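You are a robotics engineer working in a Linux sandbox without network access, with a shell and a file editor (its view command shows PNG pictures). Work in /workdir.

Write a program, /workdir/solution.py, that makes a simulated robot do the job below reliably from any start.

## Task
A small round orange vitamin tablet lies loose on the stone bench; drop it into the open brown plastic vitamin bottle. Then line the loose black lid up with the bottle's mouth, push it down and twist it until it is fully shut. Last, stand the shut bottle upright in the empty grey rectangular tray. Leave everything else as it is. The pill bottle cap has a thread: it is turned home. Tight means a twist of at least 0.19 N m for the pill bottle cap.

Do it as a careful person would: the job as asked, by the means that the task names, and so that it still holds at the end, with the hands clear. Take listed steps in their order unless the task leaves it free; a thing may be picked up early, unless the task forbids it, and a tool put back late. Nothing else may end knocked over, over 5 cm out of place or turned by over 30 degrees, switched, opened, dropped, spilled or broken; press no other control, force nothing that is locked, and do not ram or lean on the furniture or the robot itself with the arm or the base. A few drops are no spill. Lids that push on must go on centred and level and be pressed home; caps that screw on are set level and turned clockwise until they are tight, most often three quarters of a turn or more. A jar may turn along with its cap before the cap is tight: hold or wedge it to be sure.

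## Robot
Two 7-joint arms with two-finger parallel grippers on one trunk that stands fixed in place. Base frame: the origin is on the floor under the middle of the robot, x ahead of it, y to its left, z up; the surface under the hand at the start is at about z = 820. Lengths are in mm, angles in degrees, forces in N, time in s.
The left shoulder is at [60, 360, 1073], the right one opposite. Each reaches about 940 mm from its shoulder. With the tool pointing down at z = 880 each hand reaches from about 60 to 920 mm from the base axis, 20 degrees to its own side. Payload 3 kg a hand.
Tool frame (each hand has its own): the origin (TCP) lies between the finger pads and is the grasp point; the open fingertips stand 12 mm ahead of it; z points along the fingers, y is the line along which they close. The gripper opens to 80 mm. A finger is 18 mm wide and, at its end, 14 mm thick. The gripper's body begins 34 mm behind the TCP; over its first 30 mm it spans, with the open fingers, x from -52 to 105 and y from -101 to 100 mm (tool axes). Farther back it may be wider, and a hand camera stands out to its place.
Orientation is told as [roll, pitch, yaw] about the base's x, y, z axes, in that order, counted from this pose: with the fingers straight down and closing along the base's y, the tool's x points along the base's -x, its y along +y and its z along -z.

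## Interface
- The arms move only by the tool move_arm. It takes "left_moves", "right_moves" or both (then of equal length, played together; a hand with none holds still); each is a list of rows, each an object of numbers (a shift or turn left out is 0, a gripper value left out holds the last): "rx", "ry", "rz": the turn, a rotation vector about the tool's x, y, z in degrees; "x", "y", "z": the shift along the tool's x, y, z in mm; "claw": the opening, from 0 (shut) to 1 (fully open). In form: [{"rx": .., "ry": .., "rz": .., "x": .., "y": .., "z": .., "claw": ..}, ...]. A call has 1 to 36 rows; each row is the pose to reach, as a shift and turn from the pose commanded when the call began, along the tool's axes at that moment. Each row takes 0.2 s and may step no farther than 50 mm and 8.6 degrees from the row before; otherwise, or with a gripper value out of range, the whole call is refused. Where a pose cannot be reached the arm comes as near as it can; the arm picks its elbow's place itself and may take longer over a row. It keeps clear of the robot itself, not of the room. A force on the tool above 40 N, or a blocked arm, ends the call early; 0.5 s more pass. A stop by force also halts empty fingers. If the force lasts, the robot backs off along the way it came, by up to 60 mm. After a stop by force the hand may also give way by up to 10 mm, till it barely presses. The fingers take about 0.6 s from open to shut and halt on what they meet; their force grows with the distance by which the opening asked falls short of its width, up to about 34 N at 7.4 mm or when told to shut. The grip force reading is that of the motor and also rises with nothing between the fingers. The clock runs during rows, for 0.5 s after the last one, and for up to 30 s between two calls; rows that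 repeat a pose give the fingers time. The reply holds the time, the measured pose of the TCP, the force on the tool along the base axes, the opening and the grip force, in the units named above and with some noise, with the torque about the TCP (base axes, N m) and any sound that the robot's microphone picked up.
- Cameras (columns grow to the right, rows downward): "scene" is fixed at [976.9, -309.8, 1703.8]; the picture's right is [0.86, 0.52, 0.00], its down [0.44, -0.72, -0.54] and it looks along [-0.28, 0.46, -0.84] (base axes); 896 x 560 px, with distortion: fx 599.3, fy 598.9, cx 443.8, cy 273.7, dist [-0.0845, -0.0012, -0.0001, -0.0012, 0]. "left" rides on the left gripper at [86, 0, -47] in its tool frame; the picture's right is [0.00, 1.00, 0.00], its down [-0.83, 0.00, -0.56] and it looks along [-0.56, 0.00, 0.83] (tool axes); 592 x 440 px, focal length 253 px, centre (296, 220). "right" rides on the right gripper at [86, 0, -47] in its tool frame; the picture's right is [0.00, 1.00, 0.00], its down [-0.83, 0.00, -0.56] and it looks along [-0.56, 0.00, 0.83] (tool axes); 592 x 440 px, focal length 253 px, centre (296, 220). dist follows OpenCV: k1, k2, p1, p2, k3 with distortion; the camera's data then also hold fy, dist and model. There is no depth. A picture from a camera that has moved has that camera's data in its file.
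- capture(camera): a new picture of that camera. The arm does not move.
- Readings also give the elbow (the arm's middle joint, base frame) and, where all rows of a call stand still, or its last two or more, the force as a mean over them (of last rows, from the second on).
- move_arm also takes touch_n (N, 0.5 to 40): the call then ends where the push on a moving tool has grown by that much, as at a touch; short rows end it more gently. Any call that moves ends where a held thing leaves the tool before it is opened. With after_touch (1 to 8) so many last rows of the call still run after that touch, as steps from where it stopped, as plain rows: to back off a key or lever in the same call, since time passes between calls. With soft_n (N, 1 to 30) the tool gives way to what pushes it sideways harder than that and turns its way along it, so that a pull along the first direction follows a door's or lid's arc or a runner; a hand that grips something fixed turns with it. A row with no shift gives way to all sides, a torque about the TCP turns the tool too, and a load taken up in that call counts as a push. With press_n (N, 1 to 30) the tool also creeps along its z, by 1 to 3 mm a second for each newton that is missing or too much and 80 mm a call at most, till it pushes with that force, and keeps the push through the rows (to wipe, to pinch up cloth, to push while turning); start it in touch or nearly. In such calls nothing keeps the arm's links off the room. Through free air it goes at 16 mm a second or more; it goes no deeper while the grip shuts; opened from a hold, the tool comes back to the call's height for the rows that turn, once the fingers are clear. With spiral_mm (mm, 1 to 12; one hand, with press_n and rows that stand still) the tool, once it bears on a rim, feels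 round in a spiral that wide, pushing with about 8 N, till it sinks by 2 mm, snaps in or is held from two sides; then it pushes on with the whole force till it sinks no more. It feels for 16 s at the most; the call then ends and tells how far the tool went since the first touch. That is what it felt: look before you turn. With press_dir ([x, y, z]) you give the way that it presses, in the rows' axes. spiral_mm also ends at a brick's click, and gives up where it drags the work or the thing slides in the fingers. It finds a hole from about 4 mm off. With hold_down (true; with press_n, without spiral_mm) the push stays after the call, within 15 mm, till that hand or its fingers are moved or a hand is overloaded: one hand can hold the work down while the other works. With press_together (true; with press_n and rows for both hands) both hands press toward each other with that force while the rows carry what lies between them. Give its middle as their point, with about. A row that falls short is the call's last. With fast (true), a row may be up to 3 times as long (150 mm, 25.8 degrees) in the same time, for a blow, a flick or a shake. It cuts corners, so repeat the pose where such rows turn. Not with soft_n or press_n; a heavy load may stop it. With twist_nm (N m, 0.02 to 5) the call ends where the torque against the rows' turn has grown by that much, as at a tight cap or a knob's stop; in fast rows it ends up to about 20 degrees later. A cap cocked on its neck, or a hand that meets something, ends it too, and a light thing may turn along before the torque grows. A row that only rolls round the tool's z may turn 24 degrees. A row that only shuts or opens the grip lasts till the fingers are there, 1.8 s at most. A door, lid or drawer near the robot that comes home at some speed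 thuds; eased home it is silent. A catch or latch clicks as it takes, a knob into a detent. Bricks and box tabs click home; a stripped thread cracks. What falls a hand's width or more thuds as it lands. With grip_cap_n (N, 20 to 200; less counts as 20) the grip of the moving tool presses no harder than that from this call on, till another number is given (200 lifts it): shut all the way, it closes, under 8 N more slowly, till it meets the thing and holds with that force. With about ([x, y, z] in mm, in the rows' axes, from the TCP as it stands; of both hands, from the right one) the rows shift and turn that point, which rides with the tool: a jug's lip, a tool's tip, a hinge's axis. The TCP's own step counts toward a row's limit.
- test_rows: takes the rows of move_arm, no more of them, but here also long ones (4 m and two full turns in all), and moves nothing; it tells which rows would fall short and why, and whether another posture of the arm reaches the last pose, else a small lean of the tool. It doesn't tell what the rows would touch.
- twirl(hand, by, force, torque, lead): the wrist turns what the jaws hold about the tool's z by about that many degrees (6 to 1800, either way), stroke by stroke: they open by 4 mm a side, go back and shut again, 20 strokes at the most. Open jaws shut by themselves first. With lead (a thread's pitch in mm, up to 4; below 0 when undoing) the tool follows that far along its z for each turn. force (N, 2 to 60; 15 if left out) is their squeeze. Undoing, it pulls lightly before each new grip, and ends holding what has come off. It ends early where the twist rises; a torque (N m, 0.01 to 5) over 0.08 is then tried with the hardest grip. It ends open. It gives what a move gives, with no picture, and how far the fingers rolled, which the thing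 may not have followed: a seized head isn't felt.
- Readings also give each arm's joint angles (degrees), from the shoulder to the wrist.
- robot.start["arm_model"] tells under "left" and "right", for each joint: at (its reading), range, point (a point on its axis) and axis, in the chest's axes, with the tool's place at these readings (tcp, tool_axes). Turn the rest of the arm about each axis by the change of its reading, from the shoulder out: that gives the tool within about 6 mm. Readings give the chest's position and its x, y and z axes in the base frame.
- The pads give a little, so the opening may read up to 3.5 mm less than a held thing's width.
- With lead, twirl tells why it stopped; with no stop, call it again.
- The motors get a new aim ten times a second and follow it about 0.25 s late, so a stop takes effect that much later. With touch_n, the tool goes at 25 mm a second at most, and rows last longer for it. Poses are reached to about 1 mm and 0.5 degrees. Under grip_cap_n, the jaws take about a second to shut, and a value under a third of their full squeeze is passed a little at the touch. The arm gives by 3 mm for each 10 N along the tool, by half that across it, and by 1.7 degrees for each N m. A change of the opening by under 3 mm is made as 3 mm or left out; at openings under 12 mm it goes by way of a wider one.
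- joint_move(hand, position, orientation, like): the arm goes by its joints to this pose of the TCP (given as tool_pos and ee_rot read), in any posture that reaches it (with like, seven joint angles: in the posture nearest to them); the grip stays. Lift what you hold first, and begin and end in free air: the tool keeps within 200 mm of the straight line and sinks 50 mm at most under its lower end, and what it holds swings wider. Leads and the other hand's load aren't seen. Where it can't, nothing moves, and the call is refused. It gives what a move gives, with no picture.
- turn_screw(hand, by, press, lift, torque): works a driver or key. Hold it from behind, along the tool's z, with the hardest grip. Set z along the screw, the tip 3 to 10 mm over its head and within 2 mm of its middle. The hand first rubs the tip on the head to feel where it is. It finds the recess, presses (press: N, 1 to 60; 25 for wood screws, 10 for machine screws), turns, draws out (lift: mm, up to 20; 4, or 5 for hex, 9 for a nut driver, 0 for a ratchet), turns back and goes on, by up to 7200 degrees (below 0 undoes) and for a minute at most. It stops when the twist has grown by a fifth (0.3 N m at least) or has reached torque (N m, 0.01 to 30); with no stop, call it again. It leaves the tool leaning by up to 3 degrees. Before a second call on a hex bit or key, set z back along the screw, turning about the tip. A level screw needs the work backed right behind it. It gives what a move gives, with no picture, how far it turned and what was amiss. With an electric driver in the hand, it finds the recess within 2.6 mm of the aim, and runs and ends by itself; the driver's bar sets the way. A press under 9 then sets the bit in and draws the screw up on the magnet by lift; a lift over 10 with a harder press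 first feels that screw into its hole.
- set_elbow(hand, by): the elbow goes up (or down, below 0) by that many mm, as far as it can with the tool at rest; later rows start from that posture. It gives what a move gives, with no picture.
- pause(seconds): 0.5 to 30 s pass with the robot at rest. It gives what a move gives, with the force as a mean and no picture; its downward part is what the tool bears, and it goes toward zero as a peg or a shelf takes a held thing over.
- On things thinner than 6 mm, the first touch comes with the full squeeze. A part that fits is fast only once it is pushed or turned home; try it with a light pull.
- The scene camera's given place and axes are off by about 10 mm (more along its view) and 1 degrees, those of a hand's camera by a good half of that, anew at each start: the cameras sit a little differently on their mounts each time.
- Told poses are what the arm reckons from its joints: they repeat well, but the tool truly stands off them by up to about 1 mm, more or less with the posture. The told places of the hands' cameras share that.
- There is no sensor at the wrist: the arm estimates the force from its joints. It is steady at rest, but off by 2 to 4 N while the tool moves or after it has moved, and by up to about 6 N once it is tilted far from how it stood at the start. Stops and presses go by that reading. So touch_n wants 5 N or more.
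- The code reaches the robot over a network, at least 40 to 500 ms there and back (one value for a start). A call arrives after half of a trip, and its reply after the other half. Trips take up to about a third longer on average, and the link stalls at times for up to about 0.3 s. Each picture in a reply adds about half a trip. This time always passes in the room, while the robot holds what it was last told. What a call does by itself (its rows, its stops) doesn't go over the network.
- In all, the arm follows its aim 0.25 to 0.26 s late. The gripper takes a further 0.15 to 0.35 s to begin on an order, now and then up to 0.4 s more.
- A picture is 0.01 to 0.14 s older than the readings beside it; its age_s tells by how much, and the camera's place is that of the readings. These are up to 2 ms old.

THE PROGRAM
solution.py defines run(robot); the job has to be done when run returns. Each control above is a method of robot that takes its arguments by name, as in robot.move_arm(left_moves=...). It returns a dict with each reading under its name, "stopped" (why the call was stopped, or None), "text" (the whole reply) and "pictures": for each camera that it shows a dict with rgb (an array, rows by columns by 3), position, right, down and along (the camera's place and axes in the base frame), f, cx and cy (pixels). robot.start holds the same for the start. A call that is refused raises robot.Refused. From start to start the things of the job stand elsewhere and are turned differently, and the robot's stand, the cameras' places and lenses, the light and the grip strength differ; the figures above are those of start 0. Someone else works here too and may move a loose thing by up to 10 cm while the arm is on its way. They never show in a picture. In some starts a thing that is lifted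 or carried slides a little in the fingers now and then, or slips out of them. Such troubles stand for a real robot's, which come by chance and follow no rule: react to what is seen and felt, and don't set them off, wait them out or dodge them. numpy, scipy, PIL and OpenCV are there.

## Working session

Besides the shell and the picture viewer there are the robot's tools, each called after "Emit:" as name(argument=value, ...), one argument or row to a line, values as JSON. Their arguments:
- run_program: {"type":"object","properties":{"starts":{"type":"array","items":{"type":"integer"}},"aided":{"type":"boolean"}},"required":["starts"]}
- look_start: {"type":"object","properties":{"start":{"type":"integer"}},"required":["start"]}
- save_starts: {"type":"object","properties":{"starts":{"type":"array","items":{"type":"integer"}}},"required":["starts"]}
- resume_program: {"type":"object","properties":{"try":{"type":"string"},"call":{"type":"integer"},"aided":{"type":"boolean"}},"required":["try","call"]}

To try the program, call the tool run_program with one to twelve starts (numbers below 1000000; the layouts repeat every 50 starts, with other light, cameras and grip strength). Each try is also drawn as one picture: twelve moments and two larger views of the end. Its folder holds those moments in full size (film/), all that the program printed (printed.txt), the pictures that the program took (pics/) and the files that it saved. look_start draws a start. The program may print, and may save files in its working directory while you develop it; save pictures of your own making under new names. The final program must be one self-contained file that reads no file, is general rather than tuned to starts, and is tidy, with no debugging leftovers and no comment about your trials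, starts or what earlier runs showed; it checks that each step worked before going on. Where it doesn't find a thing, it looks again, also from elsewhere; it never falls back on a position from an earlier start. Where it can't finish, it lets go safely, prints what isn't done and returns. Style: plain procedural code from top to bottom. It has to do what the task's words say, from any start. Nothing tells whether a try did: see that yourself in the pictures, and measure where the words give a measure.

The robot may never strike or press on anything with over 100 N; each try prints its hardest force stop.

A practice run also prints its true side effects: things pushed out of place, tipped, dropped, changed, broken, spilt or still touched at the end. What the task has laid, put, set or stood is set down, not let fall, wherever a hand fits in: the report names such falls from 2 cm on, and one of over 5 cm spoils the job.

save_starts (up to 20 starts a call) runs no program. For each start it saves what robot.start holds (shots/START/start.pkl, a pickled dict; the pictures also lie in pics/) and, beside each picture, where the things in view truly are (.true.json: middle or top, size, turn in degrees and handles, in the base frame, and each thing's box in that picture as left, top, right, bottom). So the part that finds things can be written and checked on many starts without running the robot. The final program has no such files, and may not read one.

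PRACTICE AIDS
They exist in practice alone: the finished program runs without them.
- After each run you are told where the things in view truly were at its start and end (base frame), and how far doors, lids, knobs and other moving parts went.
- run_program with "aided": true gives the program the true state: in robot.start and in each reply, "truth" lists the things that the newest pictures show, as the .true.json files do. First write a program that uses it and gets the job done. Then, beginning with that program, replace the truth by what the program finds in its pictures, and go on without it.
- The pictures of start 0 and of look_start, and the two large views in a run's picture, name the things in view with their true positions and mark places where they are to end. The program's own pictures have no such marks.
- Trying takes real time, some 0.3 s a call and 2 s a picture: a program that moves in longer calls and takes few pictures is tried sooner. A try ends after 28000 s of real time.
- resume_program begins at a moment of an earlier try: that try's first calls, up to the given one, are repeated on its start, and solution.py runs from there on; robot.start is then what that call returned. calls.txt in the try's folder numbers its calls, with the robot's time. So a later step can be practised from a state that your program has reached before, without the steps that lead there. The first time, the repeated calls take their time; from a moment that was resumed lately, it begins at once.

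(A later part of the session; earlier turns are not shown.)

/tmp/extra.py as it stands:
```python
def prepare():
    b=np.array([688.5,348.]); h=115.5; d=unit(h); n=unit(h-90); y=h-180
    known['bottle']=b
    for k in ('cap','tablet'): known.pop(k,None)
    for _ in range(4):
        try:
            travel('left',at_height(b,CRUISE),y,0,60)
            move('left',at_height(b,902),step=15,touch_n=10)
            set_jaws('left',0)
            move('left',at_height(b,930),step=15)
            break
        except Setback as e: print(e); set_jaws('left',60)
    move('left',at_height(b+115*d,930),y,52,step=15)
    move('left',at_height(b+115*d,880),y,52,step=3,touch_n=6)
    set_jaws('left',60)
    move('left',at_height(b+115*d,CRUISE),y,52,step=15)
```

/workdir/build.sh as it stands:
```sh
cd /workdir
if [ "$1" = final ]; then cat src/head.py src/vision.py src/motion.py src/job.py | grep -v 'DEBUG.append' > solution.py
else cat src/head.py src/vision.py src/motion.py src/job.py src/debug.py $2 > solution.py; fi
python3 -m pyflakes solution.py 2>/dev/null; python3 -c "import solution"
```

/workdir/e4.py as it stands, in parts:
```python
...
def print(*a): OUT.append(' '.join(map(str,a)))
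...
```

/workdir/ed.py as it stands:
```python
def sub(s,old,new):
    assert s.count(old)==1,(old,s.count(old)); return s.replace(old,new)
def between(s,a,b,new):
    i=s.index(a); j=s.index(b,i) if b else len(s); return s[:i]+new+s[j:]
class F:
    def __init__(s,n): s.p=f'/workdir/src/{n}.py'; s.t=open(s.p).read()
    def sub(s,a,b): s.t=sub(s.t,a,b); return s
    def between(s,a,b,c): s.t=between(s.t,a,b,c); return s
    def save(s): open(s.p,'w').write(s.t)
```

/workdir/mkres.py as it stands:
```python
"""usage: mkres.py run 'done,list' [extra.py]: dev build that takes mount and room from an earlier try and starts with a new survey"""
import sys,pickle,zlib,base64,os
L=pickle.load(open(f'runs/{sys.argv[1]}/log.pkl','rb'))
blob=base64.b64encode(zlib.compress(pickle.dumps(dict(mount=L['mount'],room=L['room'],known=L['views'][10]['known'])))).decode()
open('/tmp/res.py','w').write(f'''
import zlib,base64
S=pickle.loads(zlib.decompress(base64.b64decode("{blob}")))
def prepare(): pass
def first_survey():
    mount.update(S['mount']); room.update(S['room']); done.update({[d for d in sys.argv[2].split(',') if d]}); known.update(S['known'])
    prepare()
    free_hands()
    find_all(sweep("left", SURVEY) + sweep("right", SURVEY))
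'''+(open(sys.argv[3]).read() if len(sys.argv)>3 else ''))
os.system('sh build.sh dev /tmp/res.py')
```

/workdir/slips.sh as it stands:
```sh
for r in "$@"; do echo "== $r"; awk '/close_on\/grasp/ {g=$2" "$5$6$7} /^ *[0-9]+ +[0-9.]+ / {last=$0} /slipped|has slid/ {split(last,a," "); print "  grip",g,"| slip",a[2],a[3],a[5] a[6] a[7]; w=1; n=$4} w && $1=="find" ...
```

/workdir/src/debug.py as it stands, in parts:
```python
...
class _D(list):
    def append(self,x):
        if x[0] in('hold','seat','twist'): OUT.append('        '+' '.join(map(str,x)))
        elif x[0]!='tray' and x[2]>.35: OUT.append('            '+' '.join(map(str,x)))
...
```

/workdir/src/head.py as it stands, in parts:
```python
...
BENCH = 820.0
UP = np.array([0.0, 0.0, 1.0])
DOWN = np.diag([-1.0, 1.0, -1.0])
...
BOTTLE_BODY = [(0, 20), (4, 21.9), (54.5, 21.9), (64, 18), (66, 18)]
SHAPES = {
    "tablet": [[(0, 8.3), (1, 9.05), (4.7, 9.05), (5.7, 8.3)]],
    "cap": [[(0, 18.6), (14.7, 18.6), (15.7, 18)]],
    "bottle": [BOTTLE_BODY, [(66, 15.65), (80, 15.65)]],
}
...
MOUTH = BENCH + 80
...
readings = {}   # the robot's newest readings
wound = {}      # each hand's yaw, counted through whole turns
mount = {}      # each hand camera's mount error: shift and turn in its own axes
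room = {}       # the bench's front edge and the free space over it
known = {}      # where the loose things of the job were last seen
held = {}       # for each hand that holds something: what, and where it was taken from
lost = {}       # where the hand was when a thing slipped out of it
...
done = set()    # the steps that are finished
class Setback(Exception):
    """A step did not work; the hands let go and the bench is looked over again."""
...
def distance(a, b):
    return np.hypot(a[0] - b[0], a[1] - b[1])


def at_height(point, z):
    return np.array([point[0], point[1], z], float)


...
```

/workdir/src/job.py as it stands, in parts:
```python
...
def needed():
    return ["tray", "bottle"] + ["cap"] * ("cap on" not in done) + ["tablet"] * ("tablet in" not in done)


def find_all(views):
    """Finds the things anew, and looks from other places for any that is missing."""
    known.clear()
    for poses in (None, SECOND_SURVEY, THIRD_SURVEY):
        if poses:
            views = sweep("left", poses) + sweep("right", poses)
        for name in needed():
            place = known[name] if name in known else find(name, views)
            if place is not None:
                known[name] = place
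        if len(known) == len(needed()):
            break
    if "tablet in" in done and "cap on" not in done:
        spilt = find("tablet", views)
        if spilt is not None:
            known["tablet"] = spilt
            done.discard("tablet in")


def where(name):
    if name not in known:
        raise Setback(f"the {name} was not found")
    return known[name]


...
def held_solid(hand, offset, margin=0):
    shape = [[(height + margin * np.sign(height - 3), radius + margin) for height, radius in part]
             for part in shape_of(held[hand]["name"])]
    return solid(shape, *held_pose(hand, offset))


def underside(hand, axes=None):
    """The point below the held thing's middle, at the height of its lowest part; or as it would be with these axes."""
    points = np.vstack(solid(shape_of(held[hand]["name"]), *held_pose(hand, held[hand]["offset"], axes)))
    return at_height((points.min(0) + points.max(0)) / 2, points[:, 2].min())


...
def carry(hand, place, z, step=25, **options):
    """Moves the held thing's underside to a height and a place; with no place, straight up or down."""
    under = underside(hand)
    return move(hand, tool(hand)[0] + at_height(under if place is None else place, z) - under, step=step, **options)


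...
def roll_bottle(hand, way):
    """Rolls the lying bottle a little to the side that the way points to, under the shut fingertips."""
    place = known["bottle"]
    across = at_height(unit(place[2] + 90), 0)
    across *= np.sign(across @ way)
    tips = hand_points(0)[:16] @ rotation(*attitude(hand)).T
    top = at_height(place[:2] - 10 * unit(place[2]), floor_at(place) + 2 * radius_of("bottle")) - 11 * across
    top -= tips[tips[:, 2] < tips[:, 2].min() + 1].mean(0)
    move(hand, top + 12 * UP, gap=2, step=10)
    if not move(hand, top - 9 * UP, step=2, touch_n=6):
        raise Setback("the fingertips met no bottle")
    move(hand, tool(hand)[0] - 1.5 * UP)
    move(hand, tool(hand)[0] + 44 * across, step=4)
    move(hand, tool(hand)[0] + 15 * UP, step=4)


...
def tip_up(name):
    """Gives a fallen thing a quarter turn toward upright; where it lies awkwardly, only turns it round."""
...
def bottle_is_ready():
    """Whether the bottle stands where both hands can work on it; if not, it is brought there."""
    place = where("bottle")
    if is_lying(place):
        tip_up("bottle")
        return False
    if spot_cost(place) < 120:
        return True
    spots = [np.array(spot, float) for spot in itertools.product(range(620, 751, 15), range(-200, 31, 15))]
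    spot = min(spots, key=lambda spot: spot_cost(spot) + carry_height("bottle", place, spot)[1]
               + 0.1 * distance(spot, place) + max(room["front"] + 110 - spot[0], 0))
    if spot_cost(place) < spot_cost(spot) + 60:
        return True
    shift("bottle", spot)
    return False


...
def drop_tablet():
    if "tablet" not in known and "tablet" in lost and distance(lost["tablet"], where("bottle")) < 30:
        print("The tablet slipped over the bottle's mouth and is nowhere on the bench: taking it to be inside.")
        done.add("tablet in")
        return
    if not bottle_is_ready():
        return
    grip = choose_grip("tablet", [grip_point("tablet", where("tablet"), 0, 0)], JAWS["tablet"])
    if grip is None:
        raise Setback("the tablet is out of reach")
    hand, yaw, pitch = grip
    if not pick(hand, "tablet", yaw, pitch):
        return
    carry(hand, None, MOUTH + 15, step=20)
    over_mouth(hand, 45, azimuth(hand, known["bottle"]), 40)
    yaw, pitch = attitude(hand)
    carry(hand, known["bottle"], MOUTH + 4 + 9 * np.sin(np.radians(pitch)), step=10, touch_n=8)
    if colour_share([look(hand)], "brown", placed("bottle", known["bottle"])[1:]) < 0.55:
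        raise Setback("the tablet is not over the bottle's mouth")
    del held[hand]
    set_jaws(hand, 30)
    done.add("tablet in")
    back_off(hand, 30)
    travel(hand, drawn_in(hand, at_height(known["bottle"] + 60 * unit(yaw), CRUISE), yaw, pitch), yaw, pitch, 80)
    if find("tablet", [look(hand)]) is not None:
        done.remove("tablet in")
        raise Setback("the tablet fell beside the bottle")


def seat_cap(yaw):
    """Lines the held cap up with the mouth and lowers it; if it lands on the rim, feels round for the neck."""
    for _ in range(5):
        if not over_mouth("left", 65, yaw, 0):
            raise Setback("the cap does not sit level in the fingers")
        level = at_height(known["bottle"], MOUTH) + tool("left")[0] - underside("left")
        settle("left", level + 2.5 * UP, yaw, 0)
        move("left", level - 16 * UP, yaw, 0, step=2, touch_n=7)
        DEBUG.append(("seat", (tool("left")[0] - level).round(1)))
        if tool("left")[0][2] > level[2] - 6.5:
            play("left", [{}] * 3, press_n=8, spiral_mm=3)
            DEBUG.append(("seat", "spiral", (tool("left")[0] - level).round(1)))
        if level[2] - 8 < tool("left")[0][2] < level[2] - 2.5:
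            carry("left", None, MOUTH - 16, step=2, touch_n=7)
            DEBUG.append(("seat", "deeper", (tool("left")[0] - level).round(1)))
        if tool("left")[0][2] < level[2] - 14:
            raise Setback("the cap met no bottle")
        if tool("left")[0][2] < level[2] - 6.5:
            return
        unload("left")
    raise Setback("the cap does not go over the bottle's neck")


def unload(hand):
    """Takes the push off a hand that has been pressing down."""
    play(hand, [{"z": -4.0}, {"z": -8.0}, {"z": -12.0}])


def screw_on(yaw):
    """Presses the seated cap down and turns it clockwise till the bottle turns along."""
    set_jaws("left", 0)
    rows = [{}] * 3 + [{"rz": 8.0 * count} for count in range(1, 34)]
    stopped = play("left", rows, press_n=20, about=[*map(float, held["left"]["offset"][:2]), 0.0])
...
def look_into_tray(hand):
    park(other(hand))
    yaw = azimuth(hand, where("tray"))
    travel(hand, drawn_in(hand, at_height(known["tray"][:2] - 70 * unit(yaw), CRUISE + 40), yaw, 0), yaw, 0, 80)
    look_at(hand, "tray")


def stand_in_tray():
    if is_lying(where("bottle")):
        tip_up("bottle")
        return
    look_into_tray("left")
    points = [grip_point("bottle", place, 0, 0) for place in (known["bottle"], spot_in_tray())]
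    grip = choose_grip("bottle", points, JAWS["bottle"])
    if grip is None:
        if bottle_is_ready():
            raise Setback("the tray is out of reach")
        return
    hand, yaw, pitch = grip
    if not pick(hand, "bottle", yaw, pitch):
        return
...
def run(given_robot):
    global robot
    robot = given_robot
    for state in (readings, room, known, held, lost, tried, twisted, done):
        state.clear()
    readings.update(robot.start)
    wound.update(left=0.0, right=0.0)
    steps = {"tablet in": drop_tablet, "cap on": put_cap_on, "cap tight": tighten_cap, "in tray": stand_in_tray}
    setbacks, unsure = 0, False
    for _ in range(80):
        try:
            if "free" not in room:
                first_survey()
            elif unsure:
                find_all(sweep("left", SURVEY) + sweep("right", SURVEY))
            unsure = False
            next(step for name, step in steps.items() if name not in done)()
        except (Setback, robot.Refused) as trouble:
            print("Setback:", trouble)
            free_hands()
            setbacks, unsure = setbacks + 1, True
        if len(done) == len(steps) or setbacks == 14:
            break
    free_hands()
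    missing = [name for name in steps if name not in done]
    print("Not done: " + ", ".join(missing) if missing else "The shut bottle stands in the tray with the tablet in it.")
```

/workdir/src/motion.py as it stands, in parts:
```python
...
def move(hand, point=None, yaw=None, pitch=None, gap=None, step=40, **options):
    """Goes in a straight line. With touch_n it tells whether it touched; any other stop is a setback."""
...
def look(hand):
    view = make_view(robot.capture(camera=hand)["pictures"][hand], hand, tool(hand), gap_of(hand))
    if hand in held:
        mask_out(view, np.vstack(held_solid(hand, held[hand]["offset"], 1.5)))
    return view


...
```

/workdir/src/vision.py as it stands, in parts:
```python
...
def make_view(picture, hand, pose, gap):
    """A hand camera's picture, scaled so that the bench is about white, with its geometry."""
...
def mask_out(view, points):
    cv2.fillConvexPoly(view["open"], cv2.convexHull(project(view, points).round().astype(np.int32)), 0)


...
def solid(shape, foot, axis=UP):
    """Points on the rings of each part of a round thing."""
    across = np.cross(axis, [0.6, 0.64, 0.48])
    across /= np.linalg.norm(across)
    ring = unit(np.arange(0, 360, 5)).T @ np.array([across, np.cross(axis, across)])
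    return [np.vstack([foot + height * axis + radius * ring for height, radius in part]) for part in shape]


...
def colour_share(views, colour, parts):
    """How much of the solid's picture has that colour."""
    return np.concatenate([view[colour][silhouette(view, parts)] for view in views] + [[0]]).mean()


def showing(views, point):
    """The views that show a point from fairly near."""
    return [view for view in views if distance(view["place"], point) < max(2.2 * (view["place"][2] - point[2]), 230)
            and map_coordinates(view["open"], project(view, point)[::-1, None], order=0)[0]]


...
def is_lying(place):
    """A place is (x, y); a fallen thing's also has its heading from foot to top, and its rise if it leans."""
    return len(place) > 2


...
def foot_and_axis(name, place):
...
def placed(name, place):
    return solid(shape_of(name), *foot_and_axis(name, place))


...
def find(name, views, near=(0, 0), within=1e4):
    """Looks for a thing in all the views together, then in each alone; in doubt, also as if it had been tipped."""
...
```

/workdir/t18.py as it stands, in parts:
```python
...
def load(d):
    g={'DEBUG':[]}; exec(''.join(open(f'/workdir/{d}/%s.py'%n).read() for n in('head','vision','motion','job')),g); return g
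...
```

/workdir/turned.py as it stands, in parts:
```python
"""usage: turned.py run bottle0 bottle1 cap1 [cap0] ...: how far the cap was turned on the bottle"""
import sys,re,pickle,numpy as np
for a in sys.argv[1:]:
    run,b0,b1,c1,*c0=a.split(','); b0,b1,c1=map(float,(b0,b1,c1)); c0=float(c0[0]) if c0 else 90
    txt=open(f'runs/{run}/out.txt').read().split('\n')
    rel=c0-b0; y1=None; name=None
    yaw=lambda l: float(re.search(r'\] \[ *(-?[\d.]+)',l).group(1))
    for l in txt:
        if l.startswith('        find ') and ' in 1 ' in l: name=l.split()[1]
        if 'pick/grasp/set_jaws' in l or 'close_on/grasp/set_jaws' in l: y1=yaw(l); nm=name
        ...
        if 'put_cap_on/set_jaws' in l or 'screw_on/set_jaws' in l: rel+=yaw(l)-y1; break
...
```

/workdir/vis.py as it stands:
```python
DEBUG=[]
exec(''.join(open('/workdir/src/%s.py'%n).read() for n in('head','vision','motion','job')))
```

```bash
cd /workdir && grep -E "^ (77|78|79|86|87|88) " runs/040_start129/out.txt | sed 's/.* F\[/F[/' | cut -c1-420; python3 - <<'E'
import pickle,cv2,numpy as np,re
L=pickle.load(open('runs/040_start129/log.pkl','rb'))
print(L['mount'])
ims=[cv2.resize(L['views'][i]['pic']['rgb'][110:400,190:400],None,fx=1.7,fy=1.7,interpolation=cv2.INTER_CUBIC) for i in (21,23,25)]
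im=np.hstack(ims).astype(float); im=255*(im/255)**0.6
cv2.imwrite('v/a.png',im[...,::-1].astype(np.uint8))
E
```

```text
F[-0.4, 2.1, 1.3] w36.1 g19.5 q[ 36  51  -9  65   8  66 100] ["stopped in row 6 (left hand): the force on the tool changed by as much as was asked; the commanded pose now lies on the row's line, as far along as the tool got"]
F[1.5, 2.1, 9.0] w36.1 g19.3 q[ 36  50 -10  66   8  64 101] ['the left tool went since the first touch: [-1.5, 0.2, 0.2]']
F[-0.5, 0.0, -1.0] w36.1 g18.9 q[ 36  49  -9  66   8  66 100] 
F[-2.3, 1.5, -1.1] w36.1 g19.0 q[ 36  51  -9  65   8  65 100] ["stopped in row 6 (left hand): the force on the tool changed by as much as was asked; the commanded pose now lies on the row's line, as far along as the tool got"]
F[-2.1, 2.5, 8.8] w36.1 g19.6 q[ 36  50  -9  66   8  64 101] ['the left tool went since the first touch: [1.1, 2.2, -0.5]']
F[-1.3, 1.7, -1.6] w36.3 g19.6 q[ 35  50  -9  65   8  66 100] 
{'right': array([ 2.84313121,  4.1336078 , -0.86676486, -0.15343544, -0.19132131,
        0.02277147]), 'left': array([ 3.07963128,  6.96908327, -0.87918985, -0.46308655,  0.03845396,
        0.19326818])}
```

View /workdir/v/a.png

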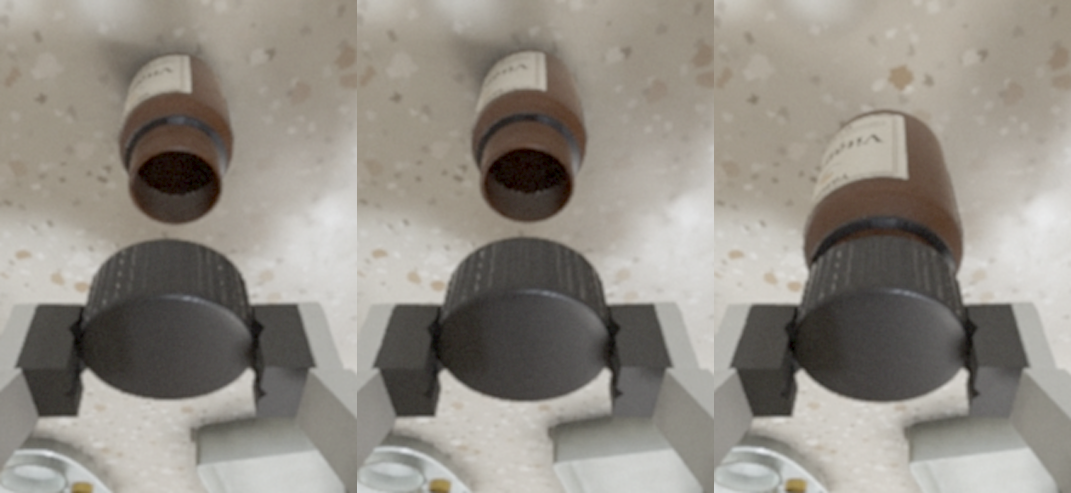

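```bash
cd /workdir && cat > t22.py <<'E'
from vis import *
import pickle,glob,sys
np.set_printoptions(precision=2,suppress=True)
H=[];N={True:[],False:[]}
for d in sorted(glob.glob('runs/03[45789]_*')+glob.glob('runs/040_*')):
    L=pickle.load(open(d+'/log.pkl','rb')); mount.update(L['mount']); room.update(L['room']); V=L['views']
    for i,v in enumerate(V):
        hand=v['hand']; held.clear(); held.update(v['held']); done.clear(); done.update(v['done']); known.clear(); known.update(v['known'])
        if 'check_hold' in v['tag'] and held[hand]['name']=='cap':
            readings[hand+'_tool_pos']=v['pose'][0]; readings[hand+'_ee_rot']=Rotation.from_matrix(v['pose'][1]@DOWN).as_euler('xyz',degrees=True)
            view=make_view(v['pic'],hand,v['pose'],v['gap']); mask_out(view, np.vstack(held_solid(hand, held[hand]["offset"], 1.5)))
            H.append((round(colour_share([view],'dark',solid([BOTTLE_BODY[2:]],underside('left')-70*UP)),2),d[5:],i))
        if i>=10 and 'sweep' not in v['tag'] and 'sweep' in V[i-1]['tag'] and 'bottle' in known and not is_lying(known['bottle']):
            vs=showing([make_view(w['pic'],w['hand'],w['pose'],w['gap']) for w in V[i-10:i]],at_height(known['bottle'],MOUTH))
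            on='cap on' in done or ('129' in d and i>30); done.clear()
            neck=placed('bottle',known['bottle'])[1:]
            N[on].append((round(colour_share(vs,'black',neck),2),round(colour_share(vs,'brown',neck),2),len(vs),d[5:],i))
H.sort(); print(H[0],H[-4:]); 
for k in N: N[k].sort(); print(k,len(N[k]),N[k][:3],N[k][-3:])
E
python3 t22.py | sed 's/np.float64//g'
```

```text
((0.09), '037_start201', 19) [((0.43), '034_start113', 19), ((0.43), '035_start169', 21), ((0.46), '038_start25', 21), ((0.98), '040_start129', 25)]
True 17 [((0.85), (0.0), 4, '035_start163', 34), ((0.98), (0.01), 4, '040_start129', 67), ((0.99), (0.01), 4, '040_start129', 148)] [((1.0), (0.0), 6, '035_start160', 154), ((1.0), (0.0), 6, '035_start160', 165), ((1.0), (0.0), 6, '037_start160', 39)]
False 82 [((0.1), (0.83), 5, '039_start71', 10), ((0.11), (0.85), 4, '035_start159', 10), ((0.12), (0.84), 5, '035_start164', 10)] [((0.27), (0.69), 4, '040_start126', 22), ((0.29), (0.63), 4, '039_start72', 10), ((0.31), (0.63), 5, '039_start77', 10)]
```

```bash
cd /workdir && cat > /tmp/e.py <<'E'
import sys; sys.path.insert(0,'/workdir')
from ed import *
j=F('job')
j.sub('''def find_all(views):''','''def check_cap(views):
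    """Reads from the colour of the standing bottle's neck whether the cap is on it."""
    if "tablet in" not in done or "cap tight" in done or is_lying(known["bottle"]):
        return
    some = showing(views, at_height(known["bottle"], BENCH + 55))
    neck = solid(SHAPES["bottle"][1:], *foot_and_axis("bottle", known["bottle"]))
    done.discard("cap on")
    if colour_share(some, "black", neck) > colour_share(some, "brown", neck):
        done.add("cap on")


def find_all(views):''')
j.sub('''        for name in needed():
            place = known[name] if name in known else find(name, views)
            if place is not None:
                known[name] = place
''','''        for name in ("tray", "bottle", "cap", "tablet"):
            place = find(name, views) if name in needed() and name not in known else None
            if place is not None:
                known[name] = place
                if name == "bottle":
                    check_cap(views)
''')
j.sub('''    place = where("bottle")
    if is_lying(place):
        tip_up("bottle")
        return False
    if spot_cost''','''    place = known["bottle"]
    if spot_cost''')
j.sub('''    if is_lying(where("bottle")):
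        tip_up("bottle")
        return
    look_into_tray("left")''','''    look_into_tray("left")''')
j.sub('''            next(step for name, step in steps.items() if name not in done)()
''','''            if is_lying(where("bottle")):
                tip_up("bottle")
            else:
                next(step for name, step in steps.items() if name not in done)()
''')
j.sub('''distance(lost["tablet"], where("bottle")) < 30''','''distance(lost["tablet"], known["bottle"]) < 30''')
j.sub('''        unload("left")
    raise Setback("the cap does not go over the bottle's neck")
''','''        unload("left")
        move("left", at_height(level, MOUTH + 65), step=15)
        if bottle_hangs_on():
            carry("left", None, MOUTH - 16, step=3, touch_n=7)
            return
    raise Setback("the cap does not go over the bottle's neck")


def bottle_hangs_on():
    """Whether the thread has caught after all, so that the bottle has come up with the cap."""
    shoulder = solid([BOTTLE_BODY[2:]], underside("left") - 70 * UP)
    return colour_share([look("left")], "dark", shoulder) > 0.75
''')
j.save()
E
python3 /tmp/e.py; python3 mkres.py 040_start129 "tablet in"; sed -n 85,101p runs/040_start129/calls.txt | tr '\n' ';'
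```

```text
85 164.9 s move_arm;86 167.0 s move_arm;87 184.5 s move_arm;88 185.9 s move_arm;89 187.4 s move_arm;90 187.8 s capture;91 188.4 s capture;92 190.3 s move_arm;93 192.4 s move_arm;94 195.8 s move_arm;95 197.4 s move_arm;96 198.6 s move_arm;97 200.3 s move_arm;98 202.0 s move_arm;99 203.4 s move_arm;100 206.7 s move_arm;101 208.5 s move_arm;
```

Emit:
resume_program(
  try="040_start129",
  call=99,
)

```text
start 129: the program ran to its end; ended at 616 s after 242 calls; force stops 0; side effects: none; picture: runs/041_start129/film.png
truly, at the start (base frame, mm): chewable tablet middle [718.0, -134.0, 823.0], turned -140.0 degrees; pill bottle middle [659.0, 51.0, 860.0], turned 32.0 degrees; unit2 drawer3 in tray top [736.0, 388.0, 824.0], turned 179.0 degrees; drawer tray middle [736.0, 388.0, 837.0], turned 179.0 degrees; pill bottle cap middle [730.0, 80.0, 828.0], turned 90.0 degrees
truly, at the end (base frame, mm): pill bottle middle [736.0, 388.0, 864.0], turned 32.0 degrees; unit2 drawer3 in tray top [736.0, 388.0, 824.0], turned 179.0 degrees; pill bottle cap middle [736.0, 388.0, 899.0], turned -62.0 degrees; drawer tray middle [736.0, 388.0, 837.0], turned 179.0 degrees
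truly, parts that move: face care drawer slides from 0 (shut) to 390 (open) mm: 0 at the start, 0 to 0 on the way, 0 at the end; cosmetics fridge door turns from 0 (shut) to 110 (open) degrees: 0 at the start, 0 to 0 on the way, 0 at the end; lipstick drawer slides from 0 (shut) to 390 (open) mm: 0 at the start, 0 to 0 on the way, 0 at the end; hand care drawer slides from 0 (shut) to 390 (open) mm: 0 at the start, 0 to 0 on the way, 0 at the end; foot care drawer slides from 0 (shut) to 390 (open) mm: 0 at the start, 0 to 0 on the way, 0 at the end; wax heat dial turns from 0 (shut) to 160 (open) degrees: 0 at the start, 0 to 0 on the way, 0 at the end; steamer switch turns from -10 (shut) to 10 (open) degrees: -10 at the start, -10 to -10 on the way, -10 at the end; ultrasonic start button slides from 0 (shut) to 3 (open) mm: -0 at the start, -0 to -0 on the way, -0 at the end
519 ['stopped in row 5 (left hand): the held thing left the tool; the commanded pose is now the measured one']
519 Setback: the bottle slipped out of the fingers
616 The shut bottle stands in the tray with the tablet in it.
```

```bash
cd /workdir && grep "  twist " runs/041_start129/out.txt | awk '{printf "%s%s ", ($2==3?"| ":""), $3}'; echo; sh slips.sh 041_start129; python3 -c "print('turned', ((-151-34)-(-62-32))%360)"
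cat > /tmp/x.py <<'E'
def first_survey():
    mount.update(S['mount']); room.update(S['room']); done.add('tablet in'); known.update(S['known'])
    known.pop('cap'); known.pop('tablet'); known['bottle']=np.array([724.8,-22.3]); wound['left']=74.
    held['left']={'name':'cap','gap':36.3,'from':np.array([730.,80]),'axis':np.array([0,0,-1.]),'offset':np.array([.6,-.1,19.3,-2.3])}
    move("left", at_height(known['bottle'], MOUTH + 65), step=15)
    h=bottle_hangs_on(); print('hangs',h)
    if h: carry("left", None, MOUTH - 16, step=3, touch_n=7)
    else: seat_cap(74.)
    screw_on(74.)
E
python3 mkres.py 040_start129 "tablet in" /tmp/x.py
```

```text
| 0.08 0.15 0.09 -0.09 0.08 0.06 -0.03 0.12 0.05 0.17 0.08 0.16 | -0.01 0.0 -0.11 0.04 0.17 0.06 0.03 0.13 0.3 0.04 0.0 0.03 | 0.12 0.14 0.11 0.14 0.21 0.04 0.15 0.12 0.2 0.14 0.12 0.09 | -0.02 -0.06 0.08 -0.01 -0.01 -0.04 -0.09 -0.02 -0.13 0.05 -0.07 0.1 | 0.12 0.02 -0.1 0.01 0.1 0.08 -0.01 0.03 0.12 0.21 0.07 0.2 | 0.03 0.08 0.06 -0.1 0.04 0.0 0.03 0.01 0.03 0.05 -0.01 -0.04 | 0.07 -0.08 0.03 -0.14 -0.07 -0.04 -0.16 0.01 0.0 0.21 0.2 0.17 | 0.18 0.29 0.4 0.35 0.29 0.35 0.42 0.6 0.89 
== 041_start129
 grip 515.0 [737.2,26.1,898.3] | slip 518.6 stand_in_tray/carry_low/carry [736.6,120.7,922.4]
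 -> find bottle in 10 -> [738.9 70.2]
turned 269
```

Emit:
resume_program(
  try="040_start129",
  call=88,
)

```text
start 129: the program ran to its end; ended at 337 s after 75 calls; force stops 0; side effects: none; picture: runs/042_start129/film.png
truly, at the start (base frame, mm): chewable tablet middle [718.0, -134.0, 823.0], turned -140.0 degrees; pill bottle middle [659.0, 51.0, 860.0], turned 32.0 degrees; unit2 drawer3 in tray top [736.0, 388.0, 824.0], turned 179.0 degrees; drawer tray middle [736.0, 388.0, 837.0], turned 179.0 degrees; pill bottle cap middle [730.0, 80.0, 828.0], turned 90.0 degrees
truly, at the end (base frame, mm): pill bottle middle [736.0, 388.0, 864.0], turned 5.0 degrees; unit2 drawer3 in tray top [736.0, 388.0, 824.0], turned 179.0 degrees; pill bottle cap middle [735.0, 388.0, 899.0], turned -89.0 degrees; drawer tray middle [736.0, 388.0, 837.0], turned 179.0 degrees
truly, parts that move: face care drawer slides from 0 (shut) to 390 (open) mm: 0 at the start, 0 to 0 on the way, 0 at the end; cosmetics fridge door turns from 0 (shut) to 110 (open) degrees: 0 at the start, 0 to 0 on the way, 0 at the end; lipstick drawer slides from 0 (shut) to 390 (open) mm: 0 at the start, 0 to 0 on the way, 0 at the end; hand care drawer slides from 0 (shut) to 390 (open) mm: 0 at the start, 0 to 0 on the way, 0 at the end; foot care drawer slides from 0 (shut) to 390 (open) mm: 0 at the start, 0 to 0 on the way, 0 at the end; wax heat dial turns from 0 (shut) to 160 (open) degrees: 0 at the start, 0 to 0 on the way, 0 at the end; steamer switch turns from -10 (shut) to 10 (open) degrees: -10 at the start, -10 to -10 on the way, -10 at the end; ultrasonic start button slides from 0 (shut) to 3 (open) mm: -0 at the start, -0 to -0 on the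 way, -0 at the end
188 hangs True
337 The shut bottle stands in the tray with the tablet in it.
```

```bash
cd /workdir && sh build.sh && rm -rf src_bak6 && cp -r src src_bak6; python3 turned.py 040_start80,106,75,-84 040_start120,51,7,-133 040_start121,34,15,-101 040_start122,-30,-56,-80 040_start123,-137,-165,-109 040_start124,96,76,-93 040_start125,-20,-45,-95 040_start126,-49,-107,-128 040_start127,-165,176,-107 040_start128,36,15,-103 040_start130,106,132,-60 | cut -d' ' -f1-3 | tr '\n' ';'
```

```text
040_start80 turned 270;040_start120 turned 274;040_start121 turned 265;040_start122 turned 260;040_start123 turned 270;040_start124 turned 269;040_start125 turned 267;040_start126 turned 276;040_start127 turned 270;040_start128 turned 267;040_start130 turned 302;
```

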